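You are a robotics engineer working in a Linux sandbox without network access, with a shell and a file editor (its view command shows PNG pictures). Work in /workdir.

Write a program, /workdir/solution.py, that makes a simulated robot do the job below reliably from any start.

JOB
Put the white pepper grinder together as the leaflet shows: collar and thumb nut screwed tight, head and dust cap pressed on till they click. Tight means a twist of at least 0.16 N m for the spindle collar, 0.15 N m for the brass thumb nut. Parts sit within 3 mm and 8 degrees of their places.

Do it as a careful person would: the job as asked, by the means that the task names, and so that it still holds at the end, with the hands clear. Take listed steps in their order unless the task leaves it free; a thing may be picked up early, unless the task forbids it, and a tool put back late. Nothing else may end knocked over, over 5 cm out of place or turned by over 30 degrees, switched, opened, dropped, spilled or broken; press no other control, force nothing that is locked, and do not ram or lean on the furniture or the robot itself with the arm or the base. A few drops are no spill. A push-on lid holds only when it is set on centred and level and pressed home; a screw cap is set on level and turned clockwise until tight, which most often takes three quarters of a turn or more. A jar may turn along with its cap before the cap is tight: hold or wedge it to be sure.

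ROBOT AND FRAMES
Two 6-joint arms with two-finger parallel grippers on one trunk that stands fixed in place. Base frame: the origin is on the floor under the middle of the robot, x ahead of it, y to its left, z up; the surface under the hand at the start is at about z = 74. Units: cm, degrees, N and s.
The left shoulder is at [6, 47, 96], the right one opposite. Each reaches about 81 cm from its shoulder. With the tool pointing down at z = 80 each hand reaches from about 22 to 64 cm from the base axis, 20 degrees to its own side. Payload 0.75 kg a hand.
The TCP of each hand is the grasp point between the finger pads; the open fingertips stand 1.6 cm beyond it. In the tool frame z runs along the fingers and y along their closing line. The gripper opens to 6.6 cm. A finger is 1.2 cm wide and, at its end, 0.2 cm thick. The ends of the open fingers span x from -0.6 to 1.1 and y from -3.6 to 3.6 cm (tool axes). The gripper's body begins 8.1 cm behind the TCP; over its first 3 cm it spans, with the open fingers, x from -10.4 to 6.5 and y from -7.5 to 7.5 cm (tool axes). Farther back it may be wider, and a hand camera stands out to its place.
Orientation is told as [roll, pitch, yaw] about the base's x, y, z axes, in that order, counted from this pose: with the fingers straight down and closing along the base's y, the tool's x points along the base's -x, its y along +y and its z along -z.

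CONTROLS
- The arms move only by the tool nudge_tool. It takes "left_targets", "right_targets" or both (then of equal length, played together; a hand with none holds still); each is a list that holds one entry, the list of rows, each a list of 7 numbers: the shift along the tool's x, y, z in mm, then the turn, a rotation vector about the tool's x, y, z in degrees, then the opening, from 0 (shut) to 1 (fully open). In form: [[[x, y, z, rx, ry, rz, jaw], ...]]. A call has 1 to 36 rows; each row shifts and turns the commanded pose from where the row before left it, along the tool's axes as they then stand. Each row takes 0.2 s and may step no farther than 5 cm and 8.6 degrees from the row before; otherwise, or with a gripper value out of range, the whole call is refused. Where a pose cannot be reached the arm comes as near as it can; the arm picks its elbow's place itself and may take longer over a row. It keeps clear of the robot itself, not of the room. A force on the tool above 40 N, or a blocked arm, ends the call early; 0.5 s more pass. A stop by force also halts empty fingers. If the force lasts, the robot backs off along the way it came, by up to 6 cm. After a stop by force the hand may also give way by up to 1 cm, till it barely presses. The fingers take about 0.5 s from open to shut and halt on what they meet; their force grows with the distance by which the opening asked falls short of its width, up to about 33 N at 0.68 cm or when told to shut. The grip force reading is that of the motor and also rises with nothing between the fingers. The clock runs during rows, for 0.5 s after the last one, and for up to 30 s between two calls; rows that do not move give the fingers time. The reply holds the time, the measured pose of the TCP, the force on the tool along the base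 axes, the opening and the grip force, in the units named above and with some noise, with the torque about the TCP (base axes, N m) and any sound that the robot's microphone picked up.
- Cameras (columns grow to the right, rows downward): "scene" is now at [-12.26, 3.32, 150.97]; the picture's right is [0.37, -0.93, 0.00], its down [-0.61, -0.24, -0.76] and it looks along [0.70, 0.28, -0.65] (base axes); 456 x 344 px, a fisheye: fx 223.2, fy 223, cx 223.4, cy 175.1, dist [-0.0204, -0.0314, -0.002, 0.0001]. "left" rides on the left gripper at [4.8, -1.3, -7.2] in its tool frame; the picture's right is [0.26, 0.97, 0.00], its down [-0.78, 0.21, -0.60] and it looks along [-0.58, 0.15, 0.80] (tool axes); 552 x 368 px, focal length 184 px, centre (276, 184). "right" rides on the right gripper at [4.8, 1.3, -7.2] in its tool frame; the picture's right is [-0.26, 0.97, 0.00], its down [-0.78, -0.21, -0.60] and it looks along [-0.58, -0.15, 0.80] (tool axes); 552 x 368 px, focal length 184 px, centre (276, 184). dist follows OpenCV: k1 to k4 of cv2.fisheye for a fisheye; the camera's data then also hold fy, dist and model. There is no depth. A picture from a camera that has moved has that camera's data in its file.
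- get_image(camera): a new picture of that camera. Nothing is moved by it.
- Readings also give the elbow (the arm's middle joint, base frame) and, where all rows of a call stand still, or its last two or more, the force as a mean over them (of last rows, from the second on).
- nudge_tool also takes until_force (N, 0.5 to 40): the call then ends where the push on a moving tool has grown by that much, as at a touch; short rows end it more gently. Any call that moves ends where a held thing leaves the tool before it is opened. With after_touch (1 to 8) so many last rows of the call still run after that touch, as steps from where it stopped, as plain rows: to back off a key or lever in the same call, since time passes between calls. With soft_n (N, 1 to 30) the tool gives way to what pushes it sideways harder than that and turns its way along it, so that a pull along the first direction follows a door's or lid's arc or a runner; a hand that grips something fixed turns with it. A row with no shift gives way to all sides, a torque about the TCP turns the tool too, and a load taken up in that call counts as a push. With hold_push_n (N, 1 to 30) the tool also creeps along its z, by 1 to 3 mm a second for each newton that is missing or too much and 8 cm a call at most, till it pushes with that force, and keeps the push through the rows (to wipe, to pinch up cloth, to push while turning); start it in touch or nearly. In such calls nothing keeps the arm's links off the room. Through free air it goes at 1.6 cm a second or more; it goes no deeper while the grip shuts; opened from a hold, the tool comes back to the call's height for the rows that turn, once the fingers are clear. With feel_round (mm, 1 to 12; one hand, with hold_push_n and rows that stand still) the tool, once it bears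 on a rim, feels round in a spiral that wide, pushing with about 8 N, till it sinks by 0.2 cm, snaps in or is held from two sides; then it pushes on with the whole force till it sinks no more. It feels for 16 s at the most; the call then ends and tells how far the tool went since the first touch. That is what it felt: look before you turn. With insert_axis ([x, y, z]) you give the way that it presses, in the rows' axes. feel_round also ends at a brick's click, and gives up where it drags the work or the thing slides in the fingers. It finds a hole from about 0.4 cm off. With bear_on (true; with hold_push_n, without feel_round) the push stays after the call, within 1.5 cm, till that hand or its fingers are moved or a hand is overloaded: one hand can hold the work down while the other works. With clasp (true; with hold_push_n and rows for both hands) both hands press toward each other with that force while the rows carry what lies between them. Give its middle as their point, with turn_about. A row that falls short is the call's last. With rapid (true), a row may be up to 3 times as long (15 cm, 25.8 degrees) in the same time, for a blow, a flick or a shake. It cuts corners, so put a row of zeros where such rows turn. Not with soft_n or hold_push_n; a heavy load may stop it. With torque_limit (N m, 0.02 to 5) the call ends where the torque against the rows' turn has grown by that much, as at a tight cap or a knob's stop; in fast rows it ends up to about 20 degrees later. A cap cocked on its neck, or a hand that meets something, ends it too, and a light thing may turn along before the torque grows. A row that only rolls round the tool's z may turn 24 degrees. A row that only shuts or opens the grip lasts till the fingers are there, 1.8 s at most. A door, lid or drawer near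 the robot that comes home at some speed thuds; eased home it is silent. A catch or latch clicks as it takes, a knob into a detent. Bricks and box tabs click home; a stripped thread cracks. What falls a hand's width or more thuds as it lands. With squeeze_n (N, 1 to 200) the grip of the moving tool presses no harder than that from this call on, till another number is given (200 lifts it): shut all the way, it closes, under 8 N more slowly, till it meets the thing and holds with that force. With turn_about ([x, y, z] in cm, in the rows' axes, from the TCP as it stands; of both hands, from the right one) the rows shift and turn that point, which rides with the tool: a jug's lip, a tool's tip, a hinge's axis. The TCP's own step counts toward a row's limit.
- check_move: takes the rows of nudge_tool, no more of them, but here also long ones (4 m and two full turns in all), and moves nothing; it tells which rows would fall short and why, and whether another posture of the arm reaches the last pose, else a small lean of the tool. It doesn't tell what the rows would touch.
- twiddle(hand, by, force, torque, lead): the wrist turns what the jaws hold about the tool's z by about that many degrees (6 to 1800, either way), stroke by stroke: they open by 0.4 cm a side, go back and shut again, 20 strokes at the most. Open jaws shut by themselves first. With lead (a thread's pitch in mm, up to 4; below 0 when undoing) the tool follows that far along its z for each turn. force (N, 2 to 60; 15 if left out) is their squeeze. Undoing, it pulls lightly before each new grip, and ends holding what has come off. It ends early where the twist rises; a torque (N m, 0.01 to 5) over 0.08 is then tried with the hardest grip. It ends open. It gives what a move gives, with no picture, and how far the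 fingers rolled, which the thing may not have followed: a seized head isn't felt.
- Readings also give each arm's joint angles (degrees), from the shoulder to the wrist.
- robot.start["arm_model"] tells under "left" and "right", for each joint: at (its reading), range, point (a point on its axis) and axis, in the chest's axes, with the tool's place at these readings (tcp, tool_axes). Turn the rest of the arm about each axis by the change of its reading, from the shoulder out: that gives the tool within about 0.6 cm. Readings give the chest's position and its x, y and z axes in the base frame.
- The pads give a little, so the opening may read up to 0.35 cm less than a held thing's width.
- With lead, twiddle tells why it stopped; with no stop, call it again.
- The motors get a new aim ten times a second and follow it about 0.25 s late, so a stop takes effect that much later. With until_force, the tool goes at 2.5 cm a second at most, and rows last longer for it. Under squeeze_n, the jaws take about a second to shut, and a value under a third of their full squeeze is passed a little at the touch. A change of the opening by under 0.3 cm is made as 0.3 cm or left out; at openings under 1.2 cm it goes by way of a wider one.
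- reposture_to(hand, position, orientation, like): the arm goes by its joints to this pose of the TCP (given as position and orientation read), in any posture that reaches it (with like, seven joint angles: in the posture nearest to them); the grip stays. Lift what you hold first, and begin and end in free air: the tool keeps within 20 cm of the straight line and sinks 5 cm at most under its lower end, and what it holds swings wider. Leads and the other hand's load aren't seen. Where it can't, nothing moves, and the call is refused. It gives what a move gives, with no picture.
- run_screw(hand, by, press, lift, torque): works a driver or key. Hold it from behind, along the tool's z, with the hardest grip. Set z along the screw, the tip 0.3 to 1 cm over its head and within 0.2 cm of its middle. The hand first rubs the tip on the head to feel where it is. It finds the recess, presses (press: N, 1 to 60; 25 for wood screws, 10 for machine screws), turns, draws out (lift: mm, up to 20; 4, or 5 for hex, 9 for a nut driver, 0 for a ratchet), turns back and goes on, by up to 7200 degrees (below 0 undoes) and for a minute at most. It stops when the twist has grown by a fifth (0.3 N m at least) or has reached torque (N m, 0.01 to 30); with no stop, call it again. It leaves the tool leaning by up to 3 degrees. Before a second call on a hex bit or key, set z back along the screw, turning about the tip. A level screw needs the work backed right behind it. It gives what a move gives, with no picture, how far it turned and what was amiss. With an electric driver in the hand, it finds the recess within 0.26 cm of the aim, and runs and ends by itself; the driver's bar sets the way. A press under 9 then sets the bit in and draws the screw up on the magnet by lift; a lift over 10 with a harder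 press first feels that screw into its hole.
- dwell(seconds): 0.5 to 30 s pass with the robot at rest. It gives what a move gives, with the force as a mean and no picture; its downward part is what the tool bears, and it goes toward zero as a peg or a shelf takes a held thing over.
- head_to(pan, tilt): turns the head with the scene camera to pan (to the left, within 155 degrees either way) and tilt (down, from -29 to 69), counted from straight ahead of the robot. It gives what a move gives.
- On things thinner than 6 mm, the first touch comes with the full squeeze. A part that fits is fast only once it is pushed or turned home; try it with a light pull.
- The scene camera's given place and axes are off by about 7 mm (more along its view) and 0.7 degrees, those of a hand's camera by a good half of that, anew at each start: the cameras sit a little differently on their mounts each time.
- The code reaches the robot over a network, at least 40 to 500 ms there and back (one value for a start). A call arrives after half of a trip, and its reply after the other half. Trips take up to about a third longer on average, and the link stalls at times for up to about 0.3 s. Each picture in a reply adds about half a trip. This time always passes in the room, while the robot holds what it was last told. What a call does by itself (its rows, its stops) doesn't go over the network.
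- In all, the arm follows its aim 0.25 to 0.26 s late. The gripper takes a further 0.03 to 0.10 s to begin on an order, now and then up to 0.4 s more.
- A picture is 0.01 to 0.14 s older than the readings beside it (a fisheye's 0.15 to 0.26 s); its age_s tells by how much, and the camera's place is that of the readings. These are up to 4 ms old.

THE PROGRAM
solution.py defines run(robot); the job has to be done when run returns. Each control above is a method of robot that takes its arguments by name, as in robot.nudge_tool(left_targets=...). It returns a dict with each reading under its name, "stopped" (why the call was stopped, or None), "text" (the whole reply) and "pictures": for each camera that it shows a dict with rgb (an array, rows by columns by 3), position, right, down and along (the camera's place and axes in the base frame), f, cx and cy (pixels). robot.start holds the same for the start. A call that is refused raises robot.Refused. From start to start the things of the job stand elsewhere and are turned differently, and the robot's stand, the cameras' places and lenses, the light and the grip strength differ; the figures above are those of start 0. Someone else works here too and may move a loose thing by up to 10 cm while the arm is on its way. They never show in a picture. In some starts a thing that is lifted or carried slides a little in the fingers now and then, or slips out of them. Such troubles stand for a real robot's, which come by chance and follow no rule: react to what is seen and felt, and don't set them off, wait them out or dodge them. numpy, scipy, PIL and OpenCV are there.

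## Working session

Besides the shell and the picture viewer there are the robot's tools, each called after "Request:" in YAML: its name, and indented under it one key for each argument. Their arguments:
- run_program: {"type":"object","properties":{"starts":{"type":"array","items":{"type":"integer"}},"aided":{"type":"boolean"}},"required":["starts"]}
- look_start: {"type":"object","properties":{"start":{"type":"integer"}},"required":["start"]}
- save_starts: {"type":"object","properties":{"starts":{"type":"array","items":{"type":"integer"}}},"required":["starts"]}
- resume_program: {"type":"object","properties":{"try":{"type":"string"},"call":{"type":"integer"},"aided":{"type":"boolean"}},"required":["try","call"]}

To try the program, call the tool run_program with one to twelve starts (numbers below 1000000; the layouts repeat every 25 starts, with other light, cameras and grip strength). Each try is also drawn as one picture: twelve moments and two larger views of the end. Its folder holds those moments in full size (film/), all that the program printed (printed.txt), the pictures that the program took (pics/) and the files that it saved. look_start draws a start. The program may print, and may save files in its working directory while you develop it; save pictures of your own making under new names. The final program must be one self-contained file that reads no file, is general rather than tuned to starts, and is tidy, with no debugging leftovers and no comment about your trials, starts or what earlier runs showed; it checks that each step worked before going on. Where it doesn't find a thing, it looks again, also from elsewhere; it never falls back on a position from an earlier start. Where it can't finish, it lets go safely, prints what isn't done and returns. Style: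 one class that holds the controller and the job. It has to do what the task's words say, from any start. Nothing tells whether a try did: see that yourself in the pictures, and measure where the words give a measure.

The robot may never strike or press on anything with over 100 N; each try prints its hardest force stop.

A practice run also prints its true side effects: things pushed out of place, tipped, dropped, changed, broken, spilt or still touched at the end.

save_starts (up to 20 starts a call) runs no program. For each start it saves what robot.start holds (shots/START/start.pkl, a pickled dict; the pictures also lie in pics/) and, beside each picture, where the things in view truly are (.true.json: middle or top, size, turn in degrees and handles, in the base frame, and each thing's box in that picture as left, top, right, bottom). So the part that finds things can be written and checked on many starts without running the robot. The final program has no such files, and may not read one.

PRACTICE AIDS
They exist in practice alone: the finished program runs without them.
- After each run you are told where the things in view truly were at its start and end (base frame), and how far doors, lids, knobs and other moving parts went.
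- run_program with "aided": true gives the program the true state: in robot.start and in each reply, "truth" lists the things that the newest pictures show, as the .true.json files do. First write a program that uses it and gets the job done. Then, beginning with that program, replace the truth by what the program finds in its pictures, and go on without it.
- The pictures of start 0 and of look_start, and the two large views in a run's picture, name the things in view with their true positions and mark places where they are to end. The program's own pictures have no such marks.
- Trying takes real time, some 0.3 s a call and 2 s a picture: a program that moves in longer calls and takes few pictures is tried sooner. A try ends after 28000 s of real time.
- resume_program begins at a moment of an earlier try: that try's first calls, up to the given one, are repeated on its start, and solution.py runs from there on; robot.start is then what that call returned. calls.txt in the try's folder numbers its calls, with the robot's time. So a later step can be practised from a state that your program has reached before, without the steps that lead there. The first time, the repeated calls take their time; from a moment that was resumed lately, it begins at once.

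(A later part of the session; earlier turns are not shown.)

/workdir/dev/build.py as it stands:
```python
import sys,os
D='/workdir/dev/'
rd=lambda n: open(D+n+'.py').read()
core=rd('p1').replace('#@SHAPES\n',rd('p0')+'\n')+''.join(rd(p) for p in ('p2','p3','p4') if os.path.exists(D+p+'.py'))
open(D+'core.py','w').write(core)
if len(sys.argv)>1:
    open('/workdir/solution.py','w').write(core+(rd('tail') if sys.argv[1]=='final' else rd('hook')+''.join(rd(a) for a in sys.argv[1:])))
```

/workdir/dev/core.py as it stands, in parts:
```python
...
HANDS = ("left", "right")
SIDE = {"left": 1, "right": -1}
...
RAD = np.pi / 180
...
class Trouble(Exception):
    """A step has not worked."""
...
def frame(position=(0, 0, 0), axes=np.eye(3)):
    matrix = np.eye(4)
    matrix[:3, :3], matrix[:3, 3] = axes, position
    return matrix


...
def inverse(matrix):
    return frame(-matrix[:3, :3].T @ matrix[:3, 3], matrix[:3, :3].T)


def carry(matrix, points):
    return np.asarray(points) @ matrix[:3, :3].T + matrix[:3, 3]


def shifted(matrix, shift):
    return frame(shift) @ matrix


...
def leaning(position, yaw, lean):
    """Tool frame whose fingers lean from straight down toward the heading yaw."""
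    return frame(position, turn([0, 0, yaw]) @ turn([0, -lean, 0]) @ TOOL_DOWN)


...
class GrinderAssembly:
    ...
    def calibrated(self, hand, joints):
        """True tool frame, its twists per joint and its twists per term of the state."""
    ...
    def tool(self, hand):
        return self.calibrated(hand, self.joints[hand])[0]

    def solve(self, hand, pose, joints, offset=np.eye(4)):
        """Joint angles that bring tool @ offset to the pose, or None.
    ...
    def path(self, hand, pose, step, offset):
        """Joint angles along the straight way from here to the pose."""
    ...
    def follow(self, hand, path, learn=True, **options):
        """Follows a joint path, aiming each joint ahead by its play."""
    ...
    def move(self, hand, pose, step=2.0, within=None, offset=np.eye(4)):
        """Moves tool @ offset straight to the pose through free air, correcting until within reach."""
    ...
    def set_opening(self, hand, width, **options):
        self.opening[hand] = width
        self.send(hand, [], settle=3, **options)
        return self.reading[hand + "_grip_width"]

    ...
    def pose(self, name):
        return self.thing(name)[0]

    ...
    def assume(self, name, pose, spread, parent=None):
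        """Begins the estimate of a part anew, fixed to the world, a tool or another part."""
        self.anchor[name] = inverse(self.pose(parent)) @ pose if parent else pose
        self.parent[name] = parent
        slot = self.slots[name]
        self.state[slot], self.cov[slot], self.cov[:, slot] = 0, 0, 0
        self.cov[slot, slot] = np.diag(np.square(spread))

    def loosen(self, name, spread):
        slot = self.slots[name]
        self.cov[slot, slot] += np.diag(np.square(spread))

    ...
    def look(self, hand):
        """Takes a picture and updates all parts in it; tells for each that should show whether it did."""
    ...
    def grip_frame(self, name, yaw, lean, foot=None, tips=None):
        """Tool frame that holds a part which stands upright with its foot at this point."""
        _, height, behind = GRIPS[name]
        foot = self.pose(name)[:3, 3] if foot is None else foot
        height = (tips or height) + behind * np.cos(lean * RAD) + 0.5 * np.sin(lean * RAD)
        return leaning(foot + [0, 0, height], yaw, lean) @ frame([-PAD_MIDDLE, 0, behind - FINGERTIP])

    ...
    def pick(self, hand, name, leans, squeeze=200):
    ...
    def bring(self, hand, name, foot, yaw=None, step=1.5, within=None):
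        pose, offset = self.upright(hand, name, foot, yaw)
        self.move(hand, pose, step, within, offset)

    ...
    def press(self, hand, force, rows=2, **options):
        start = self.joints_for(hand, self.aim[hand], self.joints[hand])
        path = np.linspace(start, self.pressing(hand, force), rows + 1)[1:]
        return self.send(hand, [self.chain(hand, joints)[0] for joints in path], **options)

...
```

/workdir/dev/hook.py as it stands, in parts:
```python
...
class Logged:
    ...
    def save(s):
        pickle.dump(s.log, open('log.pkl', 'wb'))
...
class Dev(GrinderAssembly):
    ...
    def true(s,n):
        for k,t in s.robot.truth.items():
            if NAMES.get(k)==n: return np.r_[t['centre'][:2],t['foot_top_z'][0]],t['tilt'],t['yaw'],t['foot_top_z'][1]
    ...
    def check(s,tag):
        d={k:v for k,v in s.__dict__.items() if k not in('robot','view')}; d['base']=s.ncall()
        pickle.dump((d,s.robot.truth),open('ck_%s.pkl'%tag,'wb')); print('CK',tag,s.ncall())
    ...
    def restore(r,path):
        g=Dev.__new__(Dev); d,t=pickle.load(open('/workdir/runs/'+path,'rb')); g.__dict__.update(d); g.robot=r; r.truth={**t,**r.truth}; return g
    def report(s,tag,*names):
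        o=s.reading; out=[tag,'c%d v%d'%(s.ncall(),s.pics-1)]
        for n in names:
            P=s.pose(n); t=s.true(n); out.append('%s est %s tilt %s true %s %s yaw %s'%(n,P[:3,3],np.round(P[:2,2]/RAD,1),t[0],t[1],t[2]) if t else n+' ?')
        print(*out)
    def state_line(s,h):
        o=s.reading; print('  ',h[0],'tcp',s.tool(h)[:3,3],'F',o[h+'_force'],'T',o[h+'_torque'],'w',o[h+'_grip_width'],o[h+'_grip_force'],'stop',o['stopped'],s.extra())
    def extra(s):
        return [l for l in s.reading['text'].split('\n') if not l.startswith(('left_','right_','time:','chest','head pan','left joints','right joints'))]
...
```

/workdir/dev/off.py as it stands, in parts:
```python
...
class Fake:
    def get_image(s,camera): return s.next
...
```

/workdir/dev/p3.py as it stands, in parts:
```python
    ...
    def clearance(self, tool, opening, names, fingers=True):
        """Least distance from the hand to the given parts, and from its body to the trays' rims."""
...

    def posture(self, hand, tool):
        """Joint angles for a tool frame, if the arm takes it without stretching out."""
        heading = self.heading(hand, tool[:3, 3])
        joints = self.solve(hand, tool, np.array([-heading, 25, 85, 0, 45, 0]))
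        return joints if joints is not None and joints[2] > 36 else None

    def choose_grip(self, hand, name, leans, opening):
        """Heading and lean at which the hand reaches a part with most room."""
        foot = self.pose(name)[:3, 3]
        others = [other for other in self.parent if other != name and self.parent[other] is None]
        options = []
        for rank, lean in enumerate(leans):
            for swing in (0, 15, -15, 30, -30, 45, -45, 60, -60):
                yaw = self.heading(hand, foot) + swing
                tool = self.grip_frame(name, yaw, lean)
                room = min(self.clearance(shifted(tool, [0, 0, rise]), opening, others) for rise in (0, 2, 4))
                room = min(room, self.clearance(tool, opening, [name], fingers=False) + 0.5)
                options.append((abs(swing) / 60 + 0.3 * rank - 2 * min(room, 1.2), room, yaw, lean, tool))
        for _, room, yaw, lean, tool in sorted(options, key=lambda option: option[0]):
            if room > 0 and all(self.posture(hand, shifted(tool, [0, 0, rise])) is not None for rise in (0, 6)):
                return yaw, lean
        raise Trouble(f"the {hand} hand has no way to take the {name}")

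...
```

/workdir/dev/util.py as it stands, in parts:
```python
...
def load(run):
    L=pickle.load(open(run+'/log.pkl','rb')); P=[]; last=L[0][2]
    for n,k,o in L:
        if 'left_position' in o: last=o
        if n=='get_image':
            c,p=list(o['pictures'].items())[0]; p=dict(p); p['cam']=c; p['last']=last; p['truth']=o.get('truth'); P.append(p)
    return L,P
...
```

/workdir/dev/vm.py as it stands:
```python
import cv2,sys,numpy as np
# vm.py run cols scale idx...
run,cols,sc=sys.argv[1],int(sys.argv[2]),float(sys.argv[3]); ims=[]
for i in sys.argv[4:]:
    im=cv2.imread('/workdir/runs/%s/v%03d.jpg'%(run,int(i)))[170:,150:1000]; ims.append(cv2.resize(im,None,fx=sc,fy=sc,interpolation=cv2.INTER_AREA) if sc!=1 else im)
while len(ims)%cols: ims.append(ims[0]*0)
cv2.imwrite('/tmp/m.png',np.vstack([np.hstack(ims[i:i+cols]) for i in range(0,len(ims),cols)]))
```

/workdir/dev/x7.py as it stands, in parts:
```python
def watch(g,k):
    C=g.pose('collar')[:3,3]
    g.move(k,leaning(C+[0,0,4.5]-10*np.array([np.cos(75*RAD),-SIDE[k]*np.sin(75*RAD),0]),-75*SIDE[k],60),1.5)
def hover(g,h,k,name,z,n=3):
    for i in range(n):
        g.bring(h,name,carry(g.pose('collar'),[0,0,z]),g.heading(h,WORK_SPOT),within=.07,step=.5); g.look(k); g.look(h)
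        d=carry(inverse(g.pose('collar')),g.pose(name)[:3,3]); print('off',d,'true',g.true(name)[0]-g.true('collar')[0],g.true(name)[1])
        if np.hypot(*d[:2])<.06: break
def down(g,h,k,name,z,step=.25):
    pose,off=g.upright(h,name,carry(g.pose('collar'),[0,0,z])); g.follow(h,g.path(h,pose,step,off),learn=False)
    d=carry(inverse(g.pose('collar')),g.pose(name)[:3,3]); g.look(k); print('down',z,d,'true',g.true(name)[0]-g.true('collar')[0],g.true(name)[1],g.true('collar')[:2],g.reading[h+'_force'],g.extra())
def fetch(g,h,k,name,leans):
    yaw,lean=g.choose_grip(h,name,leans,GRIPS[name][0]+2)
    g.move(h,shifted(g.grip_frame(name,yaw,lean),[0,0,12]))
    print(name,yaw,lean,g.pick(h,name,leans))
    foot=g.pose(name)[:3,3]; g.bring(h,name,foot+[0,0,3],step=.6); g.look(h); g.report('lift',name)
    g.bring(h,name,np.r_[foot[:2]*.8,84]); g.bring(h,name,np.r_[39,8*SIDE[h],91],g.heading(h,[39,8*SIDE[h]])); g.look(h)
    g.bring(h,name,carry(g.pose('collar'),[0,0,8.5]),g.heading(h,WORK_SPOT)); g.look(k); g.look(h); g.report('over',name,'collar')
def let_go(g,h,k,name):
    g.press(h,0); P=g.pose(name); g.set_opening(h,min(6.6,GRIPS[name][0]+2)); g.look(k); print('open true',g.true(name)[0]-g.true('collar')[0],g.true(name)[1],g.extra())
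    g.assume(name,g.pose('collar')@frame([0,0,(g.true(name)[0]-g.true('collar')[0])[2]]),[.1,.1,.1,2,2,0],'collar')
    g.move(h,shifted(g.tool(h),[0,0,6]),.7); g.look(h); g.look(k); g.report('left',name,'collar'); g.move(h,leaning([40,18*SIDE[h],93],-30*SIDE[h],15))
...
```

View /tmp/m.png

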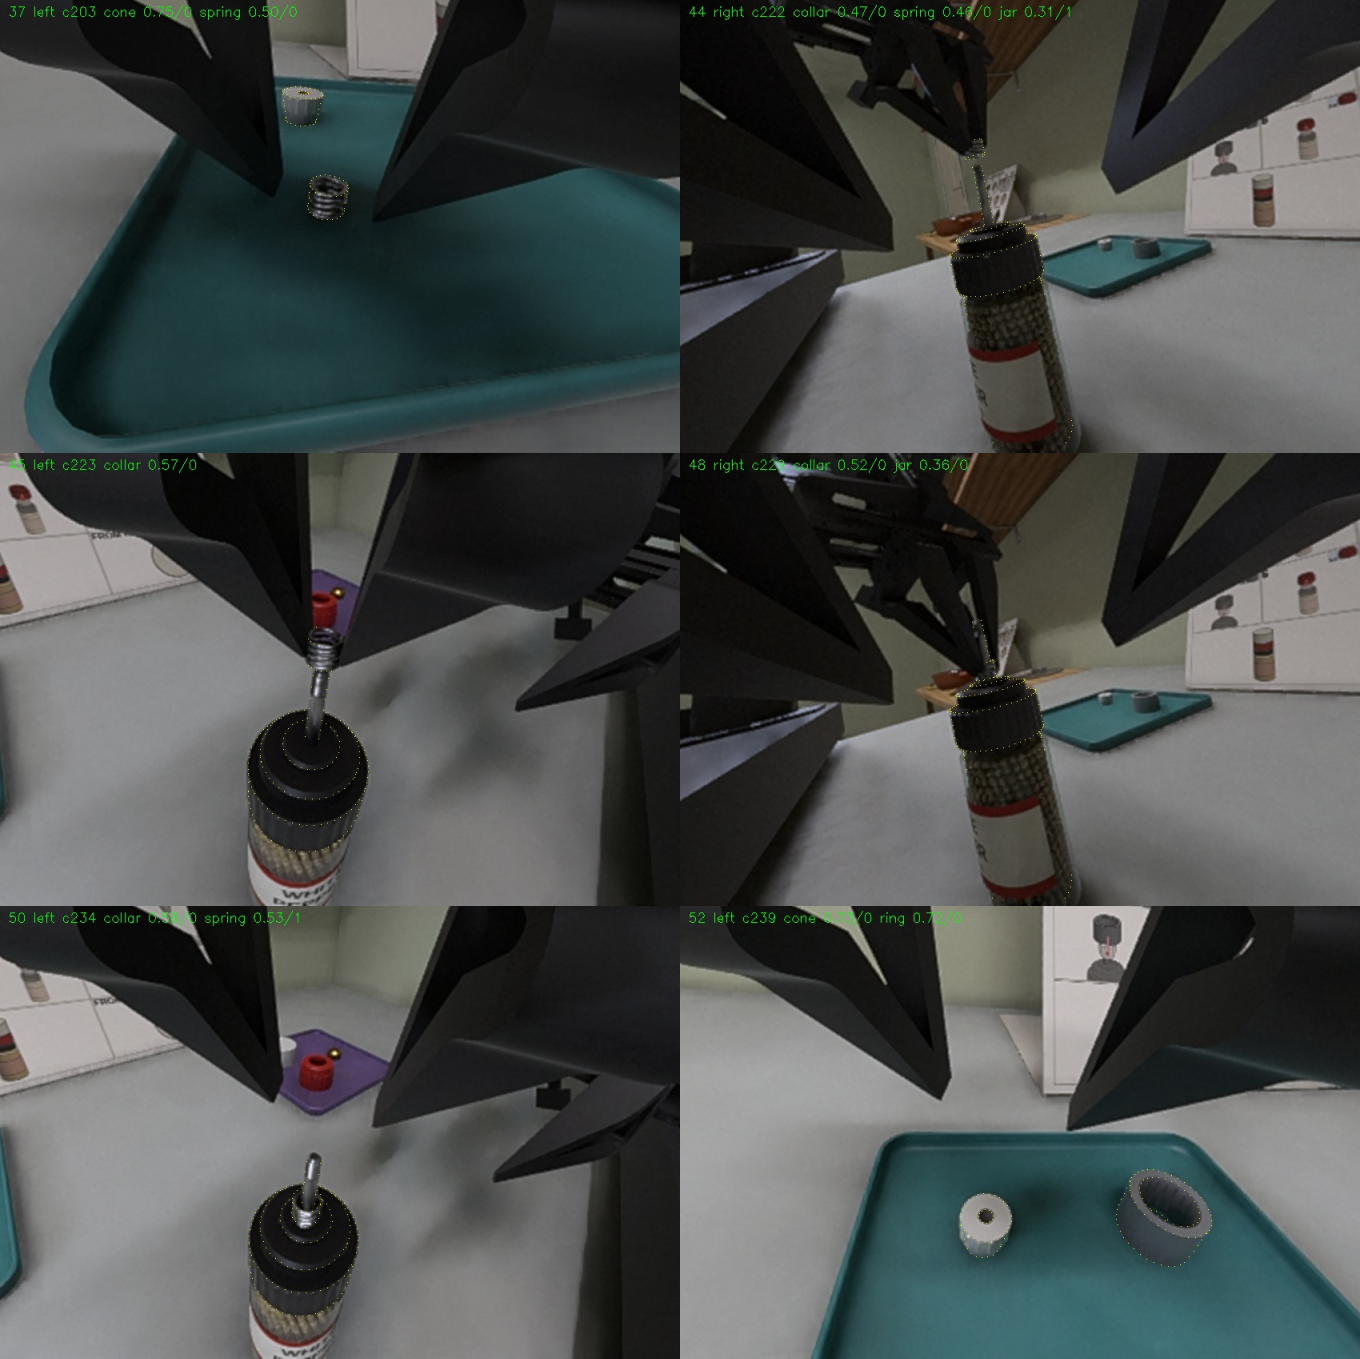

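```bash
cd /workdir
python - <<'E'
s=open('/workdir/dev/x7.py').read()
head=s[:s.index('def run')]
head=head.replace("    print(name,yaw,lean,g.pick(h,name,leans))\n","""    g.move(h,shifted(g.grip_frame(name,yaw,lean),[0,0,3.5]),1.); g.robot.get_image(camera=h)
    if np.linalg.norm(g.true(name)[0]-g.pose(name)[:3,3])>1: print('moved'); g.assume(name,frame(g.true(name)[0]),[.2,.2,.02,.1,.1,0]); g.move(h,shifted(g.tool(h),[0,0,5]))
    print(name,yaw,lean,g.pick(h,name,leans))
""")
open('/workdir/dev/xl.py','w').write(head)
E
cat > dev/x8.py <<'E'
def run(robot):
    r = Logged(robot); g = Dev.restore(r,'016_start1/ck_spring.pkl'); h='left'; k='right'
    try:
        fetch(g,h,k,'cone',(25,20,30)); g.check('overcone'); hover(g,h,k,'cone',7.1)
        for z in (6.6,6.2,5.8): down(g,h,k,'cone',z)
        g.check('cone1')
    finally: r.save()
E
python dev/build.py xl x8
```

```text
(no output)
```

Request:
resume_program:
  try: "016_start1"
  call: 236
  aided: true

```text
start 1: the program ran to its end; ended at 388 s after 31 calls; force stops 0; side effects: grinder cone is still touched; picture: runs/017_start1/film.png
truly, at the start (base frame, cm): white pepper jar middle [52.8, 5.3, 78.8], turned -92.0 degrees; coil spring middle [52.2, 25.5, 74.9], turned 89.0 degrees; cone burr middle [60.2, 25.3, 75.2], turned 89.0 degrees; ring burr middle [60.0, 16.8, 75.5], turned 89.0 degrees; spindle collar middle [52.0, 17.0, 77.7], turned 89.0 degrees; grinder head middle [51.5, -21.2, 76.2], turned 89.0 degrees; brass thumb nut middle [55.4, -29.8, 75.1], turned 89.0 degrees; dust cap middle [60.0, -21.4, 75.9], turned 89.0 degrees; purple tray middle [55.5, -25.3, 74.7], turned -91.0 degrees
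truly, at the end (base frame, cm): white pepper jar middle [32.4, 0.5, 78.8], turned -112.0 degrees; coil spring middle [32.4, 0.6, 85.9], turned 52.0 degrees; cone burr middle [32.4, 0.6, 89.1], turned 65.0 degrees; ring burr middle [60.0, 16.8, 75.5], turned 89.0 degrees; spindle collar middle [32.4, 0.5, 85.7], turned -140.0 degrees; grinder head middle [51.5, -21.2, 76.2], turned 89.0 degrees; brass thumb nut middle [55.4, -29.8, 75.1], turned 89.0 degrees; dust cap middle [60.0, -21.4, 75.9], turned 89.0 degrees; purple tray middle [55.5, -25.3, 74.7], turned -91.0 degrees; teal tray middle [56.1, 20.9, 74.7], turned -91.0 degrees
moved
cone -21.788387484558967 25 2.02
lift c250 v55 cone est [54.86 25.1  77.46] tilt [ 1.5 -0.5] true [54.9 25.1 77.4] 1 yaw 101.0
over c256 v58 cone est [32.52  0.65 90.89] tilt [-0.   0.1] true [32.5  0.7 90.9] 1 yaw 65.0 collar est [32.47  0.48 82.31] tilt [ 0.  -0.1] true [32.4  0.5 82.3] 0 yaw -140.0
CK overcone 256
off [ 0.02 -0.    7.09] true [0.  0.1 7.1] 1
down 6.6 [ 0.04 -0.1   6.58] true [0.1 0.  6.7] 1 (array([32.4,  0.5, 82.3]), 0) [0.1, -2.4, 3.7] []
down 6.2 [0.06 0.   6.3 ] true [0.1 0.1 6.3] 1 (array([32.4,  0.5, 82.3]), 0) [0.8, 0.0, 3.6] []
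down 5.8 [0.01 0.04 5.88] true [0.  0.1 5.9] 1 (array([32.4,  0.5, 82.3]), 0) [1.9, -1.1, 3.9] []
CK cone1 267
```

```bash
cd /workdir && cat > dev/x9.py <<'E'
def run(robot):
    r = Logged(robot); g = Dev.restore(r,'017_start1/ck_cone1.pkl'); h='left'; k='right'
    try:
        for z in (4.8,4.2,3.9): down(g,h,k,'cone',z)
        let_go(g,h,k,'cone'); g.check('cone')
        fetch(g,h,k,'ring',(25,20,30)); hover(g,h,k,'ring',6.0)
        for z in (5.2,4.2,3.4,3.0,2.6): down(g,h,k,'ring',z)
        let_go(g,h,k,'ring'); g.check('ring')
        h,k=k,h
        g.move(h,shifted(g.tool(h)@frame([0,0,-5]),[0,0,3])); g.move(h,leaning([40,18*SIDE[h],93],-30*SIDE[h],15))
        g.move(k,leaning([32,18*SIDE[k],91],-70*SIDE[k],50)); watch(g,k); g.look(k)
        fetch(g,h,k,'head',(20,25,15,30)); hover(g,h,k,'head',5.8); g.check('overhead')
        for z in (4.6,3.4,2.8,2.4,2.0): down(g,h,k,'head',z)
        g.check('headon')
    finally: r.save()
E
python dev/build.py xl x9
```

```text
(no output)
```

Request:
resume_program:
  try: "017_start1"
  call: 267
  aided: true

```text
start 1: the program ran to its end; ended at 559 s after 115 calls; force stops 0; side effects: grinder head is still touched; picture: runs/018_start1/film.png
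truly, at the start (base frame, cm): white pepper jar middle [52.8, 5.3, 78.8], turned -92.0 degrees; coil spring middle [52.2, 25.5, 74.9], turned 89.0 degrees; cone burr middle [60.2, 25.3, 75.2], turned 89.0 degrees; ring burr middle [60.0, 16.8, 75.5], turned 89.0 degrees; spindle collar middle [52.0, 17.0, 77.7], turned 89.0 degrees; grinder head middle [51.5, -21.2, 76.2], turned 89.0 degrees; brass thumb nut middle [55.4, -29.8, 75.1], turned 89.0 degrees; dust cap middle [60.0, -21.4, 75.9], turned 89.0 degrees; purple tray middle [55.5, -25.3, 74.7], turned -91.0 degrees
truly, at the end (base frame, cm): white pepper jar middle [32.4, 0.6, 78.9], turned -112.0 degrees; cone burr middle [32.4, 0.7, 87.3], turned 60.0 degrees; ring burr middle [32.4, 0.7, 86.3], turned 58.0 degrees; spindle collar middle [32.4, 0.7, 85.7], turned -140.0 degrees; grinder head middle [32.4, 0.6, 86.6], turned 119.0 degrees; brass thumb nut middle [55.4, -29.8, 75.1], turned 89.0 degrees; dust cap middle [60.0, -21.4, 75.9], turned 89.0 degrees; teal tray middle [56.1, 20.9, 74.7], turned -91.0 degrees; purple tray middle [55.5, -25.3, 74.7], turned -91.0 degrees
  0.4, 82.3]), 1) [0.2, -0.3, 4.9] []
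down 3.9 [ 0.1  -0.13  4.09] true [ 0.  -0.1  4.1] 1 (array([32.5,  0.5, 82.3]), 0) [2.8, -4.6, 5.5] []
open true [0.  0.1 4.1] 0 []
left c279 v69 cone est [32.46  0.54 86.4 ] tilt [ 0.2 -0.8] true [32.4  0.6 86.4] 0 yaw 64.0 collar est [32.47  0.48 82.32] tilt [ 0. -0.] true [32.4  0.5 82.3] 0 yaw -140.0
CK cone 280
ring -29.190804139989858 25 3.37
lift c292 v73 ring est [59.65 16.99 76.91] tilt [ 0.6 -0.6] true [59.7 17.  76.9] 1 yaw 89.0
over c298 v76 ring est [32.53  0.52 91.09] tilt [-0.3  0.1] true [32.5  0.6 91.1] 0 yaw 58.0 collar est [32.48  0.49 82.31] tilt [ 0. -0.] true [32.4  0.5 82.3] 0 yaw -140.0
off [0.13 0.01 6.09] true [0.2 0.1 6.1] 0
off [-0.06  0.07  5.88] true [0.  0.1 5.9] 0
off [0.   0.02 5.96] true [0.  0.1 6. ] 1
down 5.2 [-0.03 -0.12  5.26] true [ 0.  -0.1  5.3] 1 (array([32.4,  0.5, 82.3]), 0) [1.7, -1.6, 4.1] []
down 4.2 [ 0.06 -0.24  4.19] true [ 0.1 -0.2  4.3] 0 (array([32.4,  0.5, 82.3]), 0) [0.3, -1.0, 3.7] []
down 3.4 [ 0.16 -0.17  3.59] true [ 0.2 -0.1  3.6] 0 (array([32.4,  0.5, 82.3]), 0) [-0.1, -2.8, 5.0] []
down 3.0 [ 0.02 -0.16  2.96] true [ 0.  -0.1  3. ] 1 (array([32.4,  0.5, 82.3]), 0) [1.1, -2.2, 4.3] []
down 2.6 [ 0.09 -0.13  2.79] true [ 0.1 -0.1  2.9] 1 (array([32.5,  0.5, 82.3]), 0) [0.5, -1.6, 7.7] []
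open true [0.  0.  2.8] 0 []
left c332 v90 ring est [32.5   0.48 85.09] tilt [-0.2 -0.4] true [32.5  0.5 85.1] 0 yaw 58.0 collar est [32.48  0.48 82.31] tilt [0.1 0. ] true [32.5  0.5 82.3] 0 yaw -140.0
CK ring 333
head 29.560064642042782 20 4.84
lift c351 v95 head est [ 51.45 -21.37  77.3 ] tilt [0.8 1.1] true [ 51.5 -21.4  77.3] 0 yaw 89.0
over c357 v98 head est [32.45  0.2  90.7 ] tilt [-0.5 -0. ] true [32.4  0.2 90.6] 2 yaw 119.0 collar est [32.47  0.47 82.33] tilt [0.1 0. ] true [32.5  0.5 82.3] 0 yaw -140.0
off [-0.06  0.08  5.97] true [-0.1  0.   5.9] 2
off [-0.01  0.16  5.86] true [-0.1  0.1  5.8] 1
off [-0.01  0.03  5.82] true [0.  0.  5.8] 1
CK overhead 372
down 4.6 [0.03 0.07 4.71] true [0.  0.  4.7] 1 (array([32.5,  0.5, 82.3]), 0) [0.7, 2.1, 4.2] []
down 3.4 [0.07 0.03 3.46] true [0.  0.  3.4] 1 (array([32.5,  0.5, 82.3]), 0) [1.7, 2.2, 4.0] []
down 2.8 [-0.12  0.09  2.86] true [-0.2  0.1  2.8] 1 (array([32.5,  0.5, 82.3]), 0) [2.3, 3.0, 5.1] []
down 2.4 [-0.01  0.16  2.68] true [0.  0.  2.6] 2 (array([32.4,  0.6, 82.3]), 0) [-1.4, -0.3, 5.3] []
down 2.0 [-0.02  0.17  2.53] true [ 0.  -0.1  2.4] 2 (array([32.4,  0.7, 82.3]), 0) [1.4, 4.6, 11.0] []
CK headon 382
```

```bash
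cd /workdir && cat > dev/x10.py <<'E'
def run(robot):
    r = Logged(robot); g = Dev.restore(r,'018_start1/ck_headon.pkl'); h='right'; k='left'
    try:
        for F in (8,12,16,20,24,28,32):
            st=g.press(h,F); ex=g.extra(); o=g.reading; g.look(k)
            print('F',F,o[h+'_force'],'est',carry(inverse(g.pose('collar')),g.pose('head')[:3,3]),'true',g.true('head')[0]-g.true('collar')[0],g.true('head')[1],g.true('collar')[:2],st,ex)
            if ex: break
        g.check('pressed')
    finally: r.save()
E
python dev/build.py xl x10; python dev/vm.py 018_start1 2 0.8 82 90 104 109
```

```text
(no output)
```

Request:
resume_program:
  try: "018_start1"
  call: 382
  aided: true

```text
start 1: the program ran to its end; ended at 562 s after 4 calls; force stops 0; side effects: grinder head is still touched; picture: runs/019_start1/film.png
truly, at the start (base frame, cm): white pepper jar middle [52.8, 5.3, 78.8], turned -92.0 degrees; coil spring middle [52.2, 25.5, 74.9], turned 89.0 degrees; cone burr middle [60.2, 25.3, 75.2], turned 89.0 degrees; ring burr middle [60.0, 16.8, 75.5], turned 89.0 degrees; spindle collar middle [52.0, 17.0, 77.7], turned 89.0 degrees; grinder head middle [51.5, -21.2, 76.2], turned 89.0 degrees; brass thumb nut middle [55.4, -29.8, 75.1], turned 89.0 degrees; dust cap middle [60.0, -21.4, 75.9], turned 89.0 degrees; purple tray middle [55.5, -25.3, 74.7], turned -91.0 degrees
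truly, at the end (base frame, cm): white pepper jar middle [32.3, 0.4, 78.9], turned -112.0 degrees; cone burr middle [32.1, 0.1, 87.3], turned 60.0 degrees; ring burr middle [32.1, 0.1, 86.3], turned 58.0 degrees; spindle collar middle [32.2, 0.1, 85.8], turned -140.0 degrees; grinder head middle [32.2, 0.1, 86.2], turned 119.0 degrees; brass thumb nut middle [55.4, -29.8, 75.1], turned 89.0 degrees; dust cap middle [60.0, -21.4, 75.9], turned 89.0 degrees; teal tray middle [56.1, 20.9, 74.7], turned -91.0 degrees; purple tray middle [55.5, -25.3, 74.7], turned -91.0 degrees
F 8 [5.1, 7.0, 12.9] est [-0.08  0.03  2.4 ] true [0.  0.  2.3] 2 (array([32.4,  0.5, 82.3]), 0) None []
F 12 [0.8, 0.3, 18.3] est [-0.26 -0.34  2.1 ] true [0. 0. 2.] 2 (array([32.2,  0.1, 82.3]), 2) None ['heard: snap']
CK pressed 386
```

View /tmp/m.png

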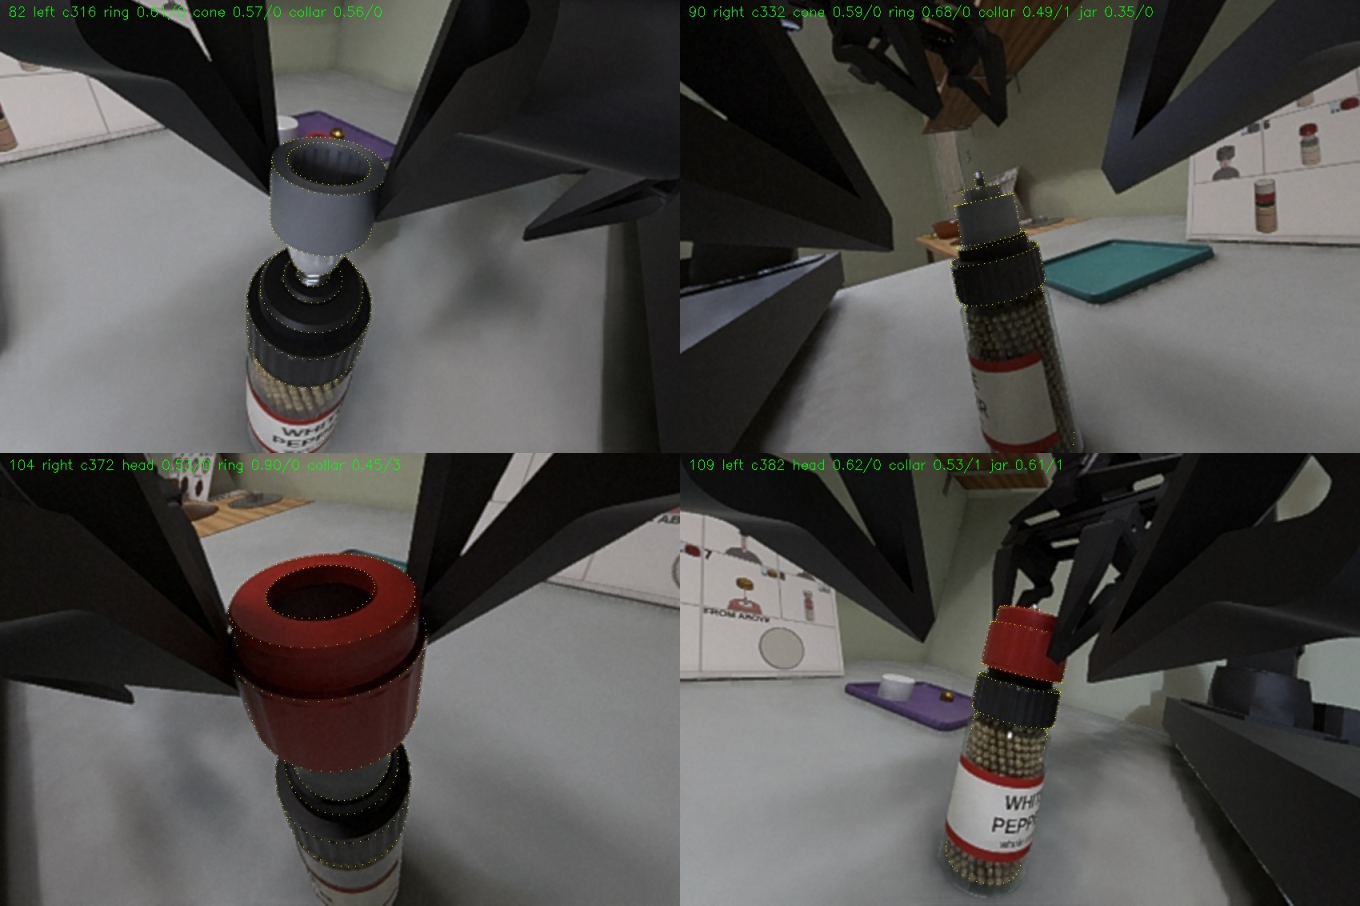

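```bash
cd /workdir
cat >> dev/xl.py <<'E'
def steady(g,k):
    f=lambda: leaning(g.pose('jar')[:3,3]+[0,0,6.3],-75*SIDE[k],85)@frame([0,0,-.9])
    g.move(k,shifted(f()@frame([0,0,-7]),[0,0,2]),1.5); g.look(k)
    g.move(k,shifted(f()@frame([0,0,-3.5]),[0,0,.8]),.7); g.look(k)
    g.move(k,f(),.4,within=.15); g.set_opening(k,0); g.press(k,4); g.state_line(k); g.loosen('collar',[.1,.1,0,.3,.3,0]); g.look(k)
E
cat > dev/x11.py <<'E'
def run(robot):
    r = Logged(robot); g = Dev.restore(r,'019_start1/ck_pressed.pkl'); h='right'; k='left'
    try:
        g.loosen('collar',[.2,.2,0,.3,.3,0]); let_go(g,h,k,'head'); g.check('head')
        fetch(g,h,k,'nut',(0,)); hover(g,h,k,'nut',7.2); g.check('overnut')
        steady(g,k); g.report('held','collar')
        g.bring(h,'nut',carry(g.pose('collar'),[0,0,7.3]),-100,within=.07); g.look(h); g.look(k); g.report('turned','nut','collar'); print(g.joints[h])
        g.bring(h,'nut',carry(g.pose('collar'),[0,0,7.1]),within=.07); g.look(h)
        for z in (6.6,6.2,5.8): down(g,h,k,'nut',z)
        g.check('nuton')
    finally: r.save()
E
python dev/build.py xl x11
```

```text
(no output)
```

Request:
resume_program:
  try: "019_start1"
  call: 386
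  aided: true

```text
start 1: the program crashed; ended at 625 s after 44 calls; force stops 0; side effects: grinder nut is still touched; picture: runs/020_start1/film.png
truly, at the start (base frame, cm): white pepper jar middle [52.8, 5.3, 78.8], turned -92.0 degrees; coil spring middle [52.2, 25.5, 74.9], turned 89.0 degrees; cone burr middle [60.2, 25.3, 75.2], turned 89.0 degrees; ring burr middle [60.0, 16.8, 75.5], turned 89.0 degrees; spindle collar middle [52.0, 17.0, 77.7], turned 89.0 degrees; grinder head middle [51.5, -21.2, 76.2], turned 89.0 degrees; brass thumb nut middle [55.4, -29.8, 75.1], turned 89.0 degrees; dust cap middle [60.0, -21.4, 75.9], turned 89.0 degrees; purple tray middle [55.5, -25.3, 74.7], turned -91.0 degrees
truly, at the end (base frame, cm): white pepper jar middle [32.3, 0.6, 78.8], turned -112.0 degrees; cone burr middle [32.4, 0.6, 87.2], turned 60.0 degrees; ring burr middle [32.3, 0.6, 86.2], turned 58.0 degrees; spindle collar middle [32.3, 0.6, 85.7], turned -140.0 degrees; grinder head middle [32.3, 0.6, 86.1], turned 119.0 degrees; brass thumb nut middle [32.4, 0.6, 90.3], turned 129.0 degrees; dust cap middle [60.0, -21.4, 75.9], turned 89.0 degrees; teal tray middle [56.1, 20.9, 74.7], turned -91.0 degrees; purple tray middle [55.5, -25.3, 74.7], turned -91.0 degrees
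open true [0. 0. 2.] 0 []
left c392 v114 head est [32.36  0.56 84.27] tilt [0.7 0.5] true [32.3  0.6 84.3] 0 yaw 119.0 collar est [32.38  0.54 82.34] tilt [0.2 0.2] true [32.3  0.6 82.3] 0 yaw -140.0
CK head 393
nut 19.229625492622244 0 2.18
lift c406 v118 nut est [ 55.25 -29.88  77.13] tilt [-0.   0.1] true [ 55.2 -30.   77.2] 0 yaw 88.0
over c412 v121 nut est [32.28  0.62 90.84] tilt [-0.2 -0.1] true [32.2  0.6 90.9] 0 yaw 129.0 collar est [32.38  0.55 82.35] tilt [0.2 0.2] true [32.3  0.6 82.3] 0 yaw -140.0
off [0.05 0.18 7.38] true [0.1 0.2 7.4] 0
off [0.1  0.14 7.55] true [0.2 0.1 7.6] 1
off [-0.01  0.05  7.17] true [0.1 0.  7.2] 1
CK overnut 430
Traceback (most recent call last):
  File "solution.py", line 832, in run
    steady(g,k); g.report('held','collar')
    ~~~~~~^^^^^
  File "solution.py", line 824, in steady
    g.move(k,shifted(f()@frame([0,0,-7]),[0,0,2]),1.5); g.look(k)
    ~~~~~~^^^^^^^^^^^^^^^^^^^^^^^^^^^^^^^^^^^^^^^^^^^^
  File "solution.py", line 329, in move
    stopped = self.follow(hand, self.path(hand, pose, step, offset))
                                ~~~~~~~~~^^^^^^^^^^^^^^^^^^^^^^^^^^
  File "solution.py", line 302, in path
    raise Trouble(f"the {hand} hand cannot reach {np.round(pose[:3, 3])}")
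<run_path>.Trouble: the left hand cannot reach [30.  8. 83.]
```

```bash
cd /workdir && cat > /tmp/a.py <<'E'
import sys; sys.path.insert(0,'/workdir/dev')
from off import *
d,t=pickle.load(open('runs/020_start1/ck_overnut.pkl','rb'))
g=GrinderAssembly.__new__(GrinderAssembly); g.__dict__.update(d)
print(g.model['left']['range'], g.joints)
J=g.pose('jar')[:3,3]
for k in HANDS:
  for hd in (75,65,55):
    for lean in (85,80,75):
      for back,up in ((7,2),(7,1),(3.5,.8),(0,0)):
        f=shifted(leaning(J+[0,0,6.3],-hd*SIDE[k],lean)@frame([0,0,-.9-back]),[0,0,up])
        print(k,hd,lean,back,up,g.solve(k,f,np.array([50,40,120,-20*-SIDE[k]*-1,-70,0.]))) if hd==75 or back==7 and up==2 else 0
E
python /tmp/a.py
```

```text
[[-175.  175.]
 [-104.   70.]
 [   2.  178.]
 [-175.  175.]
 [-105.  126.]
 [-175.  175.]] {'left': array([  45.36,   15.38,  136.05,  138.29,   37.95, -156.96]), 'right': array([60.12, 44.64, 48.35,  0.33, 89.79, -2.38])}
left 75 85 7 2 [ 45.18  41.08 132.84 -27.88 -80.09   3.95]
left 75 85 7 1 [ 45.19  43.27 131.97 -27.76 -81.24   3.28]
left 75 85 3.5 0.8 [ 48.42  45.05 125.28 -24.92 -76.72   5.3 ]
left 75 85 0 0 [ 51.06  48.42 117.59 -22.72 -72.59   6.75]
left 75 80 7 2 [ 45.47  35.84 134.09 -28.44 -71.62   6.05]
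left 75 80 7 1 [ 45.48  38.05 133.39 -28.19 -72.92   5.26]
left 75 80 3.5 0.8 [ 48.63  40.86 126.48 -25.6  -69.05   6.83]
left 75 80 0 0 [ 51.2   45.1  118.65 -23.53 -65.55   7.95]
left 75 75 7 2 [ 45.96  30.83 134.52 -29.51 -62.65   8.73]
left 75 75 7 1 [ 45.98  33.02 133.99 -29.07 -64.07   7.78]
left 75 75 3.5 0.8 [ 48.98  36.86 126.99 -26.64 -60.96   8.81]
left 75 75 0 0 [ 51.44  41.95 119.16 -24.64 -58.19   9.54]
left 65 85 7 2 [ 55.12  40.77 136.01  -7.64 -82.23   1.68]
left 65 80 7 2 [ 55.2   35.27 137.28  -7.81 -73.05   2.41]
left 65 75 7 2 [ 55.35  30.   137.66  -8.16 -63.21   3.34]
left 55 85 7 2 [ 65.96  40.71 135.85  13.3  -81.96   0.7 ]
left 55 80 7 2 [ 65.79  35.23 137.11  13.37 -72.83  -0.17]
left 55 75 7 2 [ 65.53  29.98 137.5   13.66 -63.04  -1.26]
right 75 85 7 2 [ 46.07  41.65 129.86 -30.17 -74.84   2.06]
right 75 85 7 1 [ 46.07  43.76 129.04 -30.03 -75.95   1.41]
right 75 85 3.5 0.8 [ 49.12  45.83 122.14 -27.46 -71.49   3.31]
right 75 85 0 0 [ 51.62  49.43 114.24 -25.46 -67.39   4.72]
right 75 80 7 2 [ 46.37  36.66 130.99 -30.91 -66.49   4.18]
right 75 80 7 1 [ 46.37  38.77 130.33 -30.64 -67.74   3.41]
right 75 80 3.5 0.8 [ 49.33  41.81 123.24 -28.3  -63.91   4.9 ]
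right 75 80 0 0 [ 51.77  46.22 115.23 -26.42 -60.41   6.02]
right 75 75 7 2 [ 46.86  31.93 131.28 -32.2  -57.69   6.93]
right 75 75 7 1 [ 46.86  34.01 130.79 -31.75 -59.04   5.98]
right 75 75 3.5 0.8 [ 49.68  38.01 123.65 -29.54 -55.94   7.  ]
right 75 75 0 0 [ 52.02  43.22 115.65 -27.74 -53.14   7.75]
right 65 85 7 2 [ 55.49  41.21 133.15 -10.25 -76.67  -1.11]
right 65 80 7 2 [ 55.59  35.98 134.28 -10.47 -67.64  -0.34]
right 65 75 7 2 [ 55.75  31.01 134.52 -10.9  -57.99   0.66]
right 55 85 7 2 [ 65.76  41.19 133.08  10.29 -76.57  -3.05]
right 55 80 7 2 [ 65.62  35.97 134.2   10.46 -67.55  -3.84]
right 55 75 7 2 [ 65.4   31.01 134.45  10.85 -57.92  -4.85]
```

```bash
cd /workdir && python - <<'E'
p='dev/p3.py'; s=open(p).read()
old=s[s.index('    def posture('):s.index('    def choose_grip(')]
new='''    def posture(self, hand, tool):
        """Joint angles for a tool frame with the forearm unrolled, if the arm need not stretch out for it."""
        heading = self.heading(hand, tool[:3, 3])
        radial = leaning(tool[:3, 3], heading, np.arccos(np.clip(-tool[2, 2], -1, 1)) / RAD)
        joints = np.array([-heading * SIDE[hand], 25, 85, 0, 45, 0])
        for pose in (radial, tool):
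            solved = self.solve(hand, pose, joints)
            joints = joints if solved is None else solved
        return solved if solved is not None and solved[2] > 36 and abs(solved[3]) < 100 else None

    def swing(self, hand, tool):
        """Moves by the joints to a tool frame, so that the wrist may pass its straight position."""
        goal = self.posture(hand, tool)
        if goal is None:
            raise Trouble(f"the {hand} hand cannot reach {np.round(tool[:3, 3])}")
        for step in (3.0, 1.5, 1.0):
            way = np.abs((goal - self.joints[hand]) * [1.3, 1.3, 1, 0.5, 0.5, 0.5]).max()
            if not self.follow(hand, np.linspace(self.joints[hand], goal, int(way / step) + 2)[1:]):
                return
        raise Trouble(f"the {hand} arm is blocked")

'''
s=s.replace(old,new); open(p,'w').write(s)
p='dev/xl.py'; s=open(p).read()
s=s.replace("g.move(k,leaning(C+[0,0,4.5]-10*np.array([np.cos(75*RAD),-SIDE[k]*np.sin(75*RAD),0]),-75*SIDE[k],60),1.5)","g.swing(k,leaning(C+[0,0,4.5]-10*np.array([np.cos(75*RAD),-SIDE[k]*np.sin(75*RAD),0]),-75*SIDE[k],60)); print('watch',g.joints[k])")
open(p,'w').write(s)
E
cat > dev/x11.py <<'E'
def run(robot):
    r = Logged(robot); g = Dev.restore(r,'018_start1/ck_ring.pkl'); h='right'; k='left'
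    try:
        g.swing(h,leaning([40,18*SIDE[h],93],-30*SIDE[h],15)); print(g.joints[h])
        watch(g,k); g.look(k)
        fetch(g,h,k,'head',(20,25,15,30)); hover(g,h,k,'head',5.8)
        for z in (4.6,2.4): down(g,h,k,'head',z)
        for F in (8,12,16,20,24,28,32):
            st=g.press(h,F); ex=g.extra(); o=g.reading; g.look(k)
            print('F',F,o[h+'_force'],'est',carry(inverse(g.pose('collar')),g.pose('head')[:3,3]),'true',g.true('head')[0]-g.true('collar')[0],g.true('head')[1],g.true('collar')[:2],st,ex)
            if ex: break
        g.loosen('collar',[.2,.2,0,.3,.3,0]); let_go(g,h,k,'head'); g.check('head')
        fetch(g,h,k,'nut',(0,)); hover(g,h,k,'nut',7.2); g.check('overnut')
        g.bring(h,'nut',carry(g.pose('collar'),[0,0,7.6]),40)
        steady(g,k); g.report('held','collar'); print(g.joints[k])
        g.bring(h,'nut',carry(g.pose('collar'),[0,0,7.3]),40,within=.07); g.look(h); g.look(k); g.report('turned','nut','collar'); print(g.joints[h])
        g.bring(h,'nut',carry(g.pose('collar'),[0,0,7.1]),within=.07); g.look(h)
        for z in (6.6,6.2,5.8): down(g,h,k,'nut',z)
        g.check('nuton')
    finally: r.save()
E
python dev/build.py xl x11; cat > /tmp/a.py <<'E'
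import sys; sys.path.insert(0,'/workdir/dev')
from off import *
d,t=pickle.load(open('runs/018_start1/ck_ring.pkl','rb'))
g=GrinderAssembly.__new__(GrinderAssembly); g.__dict__.update(d)
C=g.pose('collar')[:3,3]
for k in HANDS:
    a=g.posture(k,leaning([40,18*SIDE[k],93],-30*SIDE[k],15)); b=g.posture(k,leaning(C+[0,0,4.5]-10*np.array([np.cos(75*RAD),-SIDE[k]*np.sin(75*RAD),0]),-75*SIDE[k],60))
    print(a,b)
    for q in np.linspace(a,b,7): T=g.calibrated(k,q)[0]; print(T[:3,3],g.clearance(T,6.6,['jar','collar']))
E
python /tmp/a.py; python dev/build.py xl x11
```

```text
[ 40.86  11.28 101.77  -1.32  52.09  14.13] [ 45.21  15.34 136.44 -42.39 -37.37  23.3 ]
[40. 18. 93.] 13.750217511650684
[41.7  17.36 90.94] 12.934026912333614
[42.26 16.17 89.41] 11.535362218001465
[41.43 14.52 88.27] 9.696080089036938
[39.04 12.69 87.41] 7.28961265859433
[35.12 11.08 86.87] 5.187775877201127
[29.89 10.14 86.81] 6.8552550420076095
[41.19 12.88 99.87 -3.97 54.9  10.83] [ 46.48  17.25 133.49 -44.61 -33.64  20.76]
[ 40. -18.  93.] 14.55769755047863
[ 41.66 -17.19  90.97] 13.604647319795935
[ 42.19 -15.82  89.47] 12.044473811140428
[ 41.35 -14.    88.34] 10.082580378138987
[ 38.98 -12.01  87.49] 7.543065121410645
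[ 35.1  -10.25  86.93] 5.338485710542078
[29.89 -9.18 86.81] 6.855701286337886
```

Request:
resume_program:
  try: "018_start1"
  call: 333
  aided: true

```text
start 1: the program ran to its end; ended at 643 s after 114 calls; force stops 0; side effects: grinder jar is still touched; grinder nut is still touched; picture: runs/021_start1/film.png
truly, at the start (base frame, cm): white pepper jar middle [52.8, 5.3, 78.8], turned -92.0 degrees; coil spring middle [52.2, 25.5, 74.9], turned 89.0 degrees; cone burr middle [60.2, 25.3, 75.2], turned 89.0 degrees; ring burr middle [60.0, 16.8, 75.5], turned 89.0 degrees; spindle collar middle [52.0, 17.0, 77.7], turned 89.0 degrees; grinder head middle [51.5, -21.2, 76.2], turned 89.0 degrees; brass thumb nut middle [55.4, -29.8, 75.1], turned 89.0 degrees; dust cap middle [60.0, -21.4, 75.9], turned 89.0 degrees; purple tray middle [55.5, -25.3, 74.7], turned -91.0 degrees
truly, at the end (base frame, cm): white pepper jar middle [32.5, 0.5, 78.8], turned -113.0 degrees; cone burr middle [32.6, 0.5, 87.2], turned 61.0 degrees; ring burr middle [32.5, 0.4, 86.2], turned 57.0 degrees; spindle collar middle [32.6, 0.4, 85.7], turned -141.0 degrees; grinder head middle [32.6, 0.4, 86.1], turned 118.0 degrees; brass thumb nut middle [32.6, 0.4, 89.4], turned 108.0 degrees; dust cap middle [60.0, -21.4, 75.9], turned 89.0 degrees; teal tray middle [56.1, 20.9, 74.7], turned -91.0 degrees; purple tray middle [55.5, -25.3, 74.7], turned -91.0 degrees
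[ 41.38  12.64 100.07  -3.58  55.08  10.77]
watch [ 45.08  15.65 135.59 -42.56 -36.94  23.52]
head 29.559985979070643 20 4.84
lift c348 v95 head est [ 51.64 -21.26  77.48] tilt [0.7 0.8] true [ 51.6 -21.3  77.5] 0 yaw 88.0
over c354 v98 head est [32.33  0.55 90.82] tilt [-0.4 -0.3] true [32.3  0.5 90.7] 2 yaw 119.0 collar est [32.47  0.48 82.32] tilt [0.1 0. ] true [32.5  0.5 82.3] 0 yaw -140.0
off [-0.   -0.15  5.73] true [-0.1 -0.2  5.7] 1
off [-0.08 -0.1   5.84] true [-0.1 -0.2  5.8] 1
off [-0.03  0.07  5.9 ] true [-0.1  0.   5.9] 1
down 4.6 [0.11 0.   4.66] true [ 0.  -0.1  4.7] 1 (array([32.5,  0.5, 82.3]), 0) [0.5, 1.7, 5.0] []
down 2.4 [0.05 0.04 2.62] true [0.  0.  2.6] 1 (array([32.5,  0.5, 82.3]), 0) [-1.9, -4.0, 6.3] []
F 8 [0.6, 0.9, 11.9] est [ 0.02 -0.1   2.41] true [0.  0.  2.4] 1 (array([32.5,  0.4, 82.3]), 0) None []
F 12 [5.4, 10.3, 20.6] est [-0.11 -0.5   2.1 ] true [0. 0. 2.] 2 (array([32.3,  0. , 82.3]), 2) None ['heard: snap']
open true [0. 0. 2.] 0 []
left c386 v111 head est [32.52  0.43 84.26] tilt [0.6 0.6] true [32.5  0.4 84.3] 0 yaw 119.0 collar est [32.52  0.43 82.33] tilt [0.3 0.1] true [32.5  0.4 82.3] 0 yaw -140.0
CK head 387
nut 19.23099813331786 0 2.18
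lift c399 v115 nut est [ 55.47 -29.82  77.2 ] tilt [ 0.1 -0.2] true [ 55.4 -29.9  77.3] 0 yaw 87.0
over c405 v118 nut est [32.44  0.33 90.75] tilt [-0.3 -0.3] true [32.4  0.3 90.8] 1 yaw 128.0 collar est [32.52  0.44 82.34] tilt [0.3 0.1] true [32.5  0.4 82.3] 0 yaw -140.0
off [0.1  0.09 7.38] true [0.1 0.1 7.4] 0
off [-0.05  0.14  7.47] true [0.  0.2 7.5] 0
off [-0.02  0.08  7.25] true [0.  0.1 7.3] 0
CK overnut 423
   l tcp [32.36  1.34 80.38] F [-2.5, 1.0, 12.1] T [-0.64, -0.15, 0.17] w 4.88 33.3 stop None []
held c433 v127 collar est [32.56  0.46 82.33] tilt [0.3 0.3] true [32.5  0.4 82.3] 0 yaw -140.0
[ 50.89  48.79 117.21 -22.64 -72.48   6.86]
turned c437 v129 nut est [32.61  0.51 89.68] tilt [-0.   0.1] true [32.6  0.5 89.7] 0 yaw 108.0 collar est [32.56  0.44 82.33] tilt [0.2 0.3] true [32.5  0.4 82.3] 0 yaw -140.0
[59.78 44.88 47.68  0.23 90.54 17.38]
down 6.6 [-0.03 -0.05  6.75] true [ 0.  -0.1  6.8] 0 (array([32.5,  0.4, 82.3]), 0) [12.3, 21.8, 1.3] []
down 6.2 [0.02 0.02 6.23] true [0.  0.  6.3] 0 (array([32.6,  0.4, 82.3]), 0) [5.5, 12.5, 10.1] []
down 5.8 [0.02 0.05 6.23] true [0.  0.  6.3] 0 (array([32.6,  0.4, 82.3]), 0) [6.7, 13.3, 12.4] []
CK nuton 447
```

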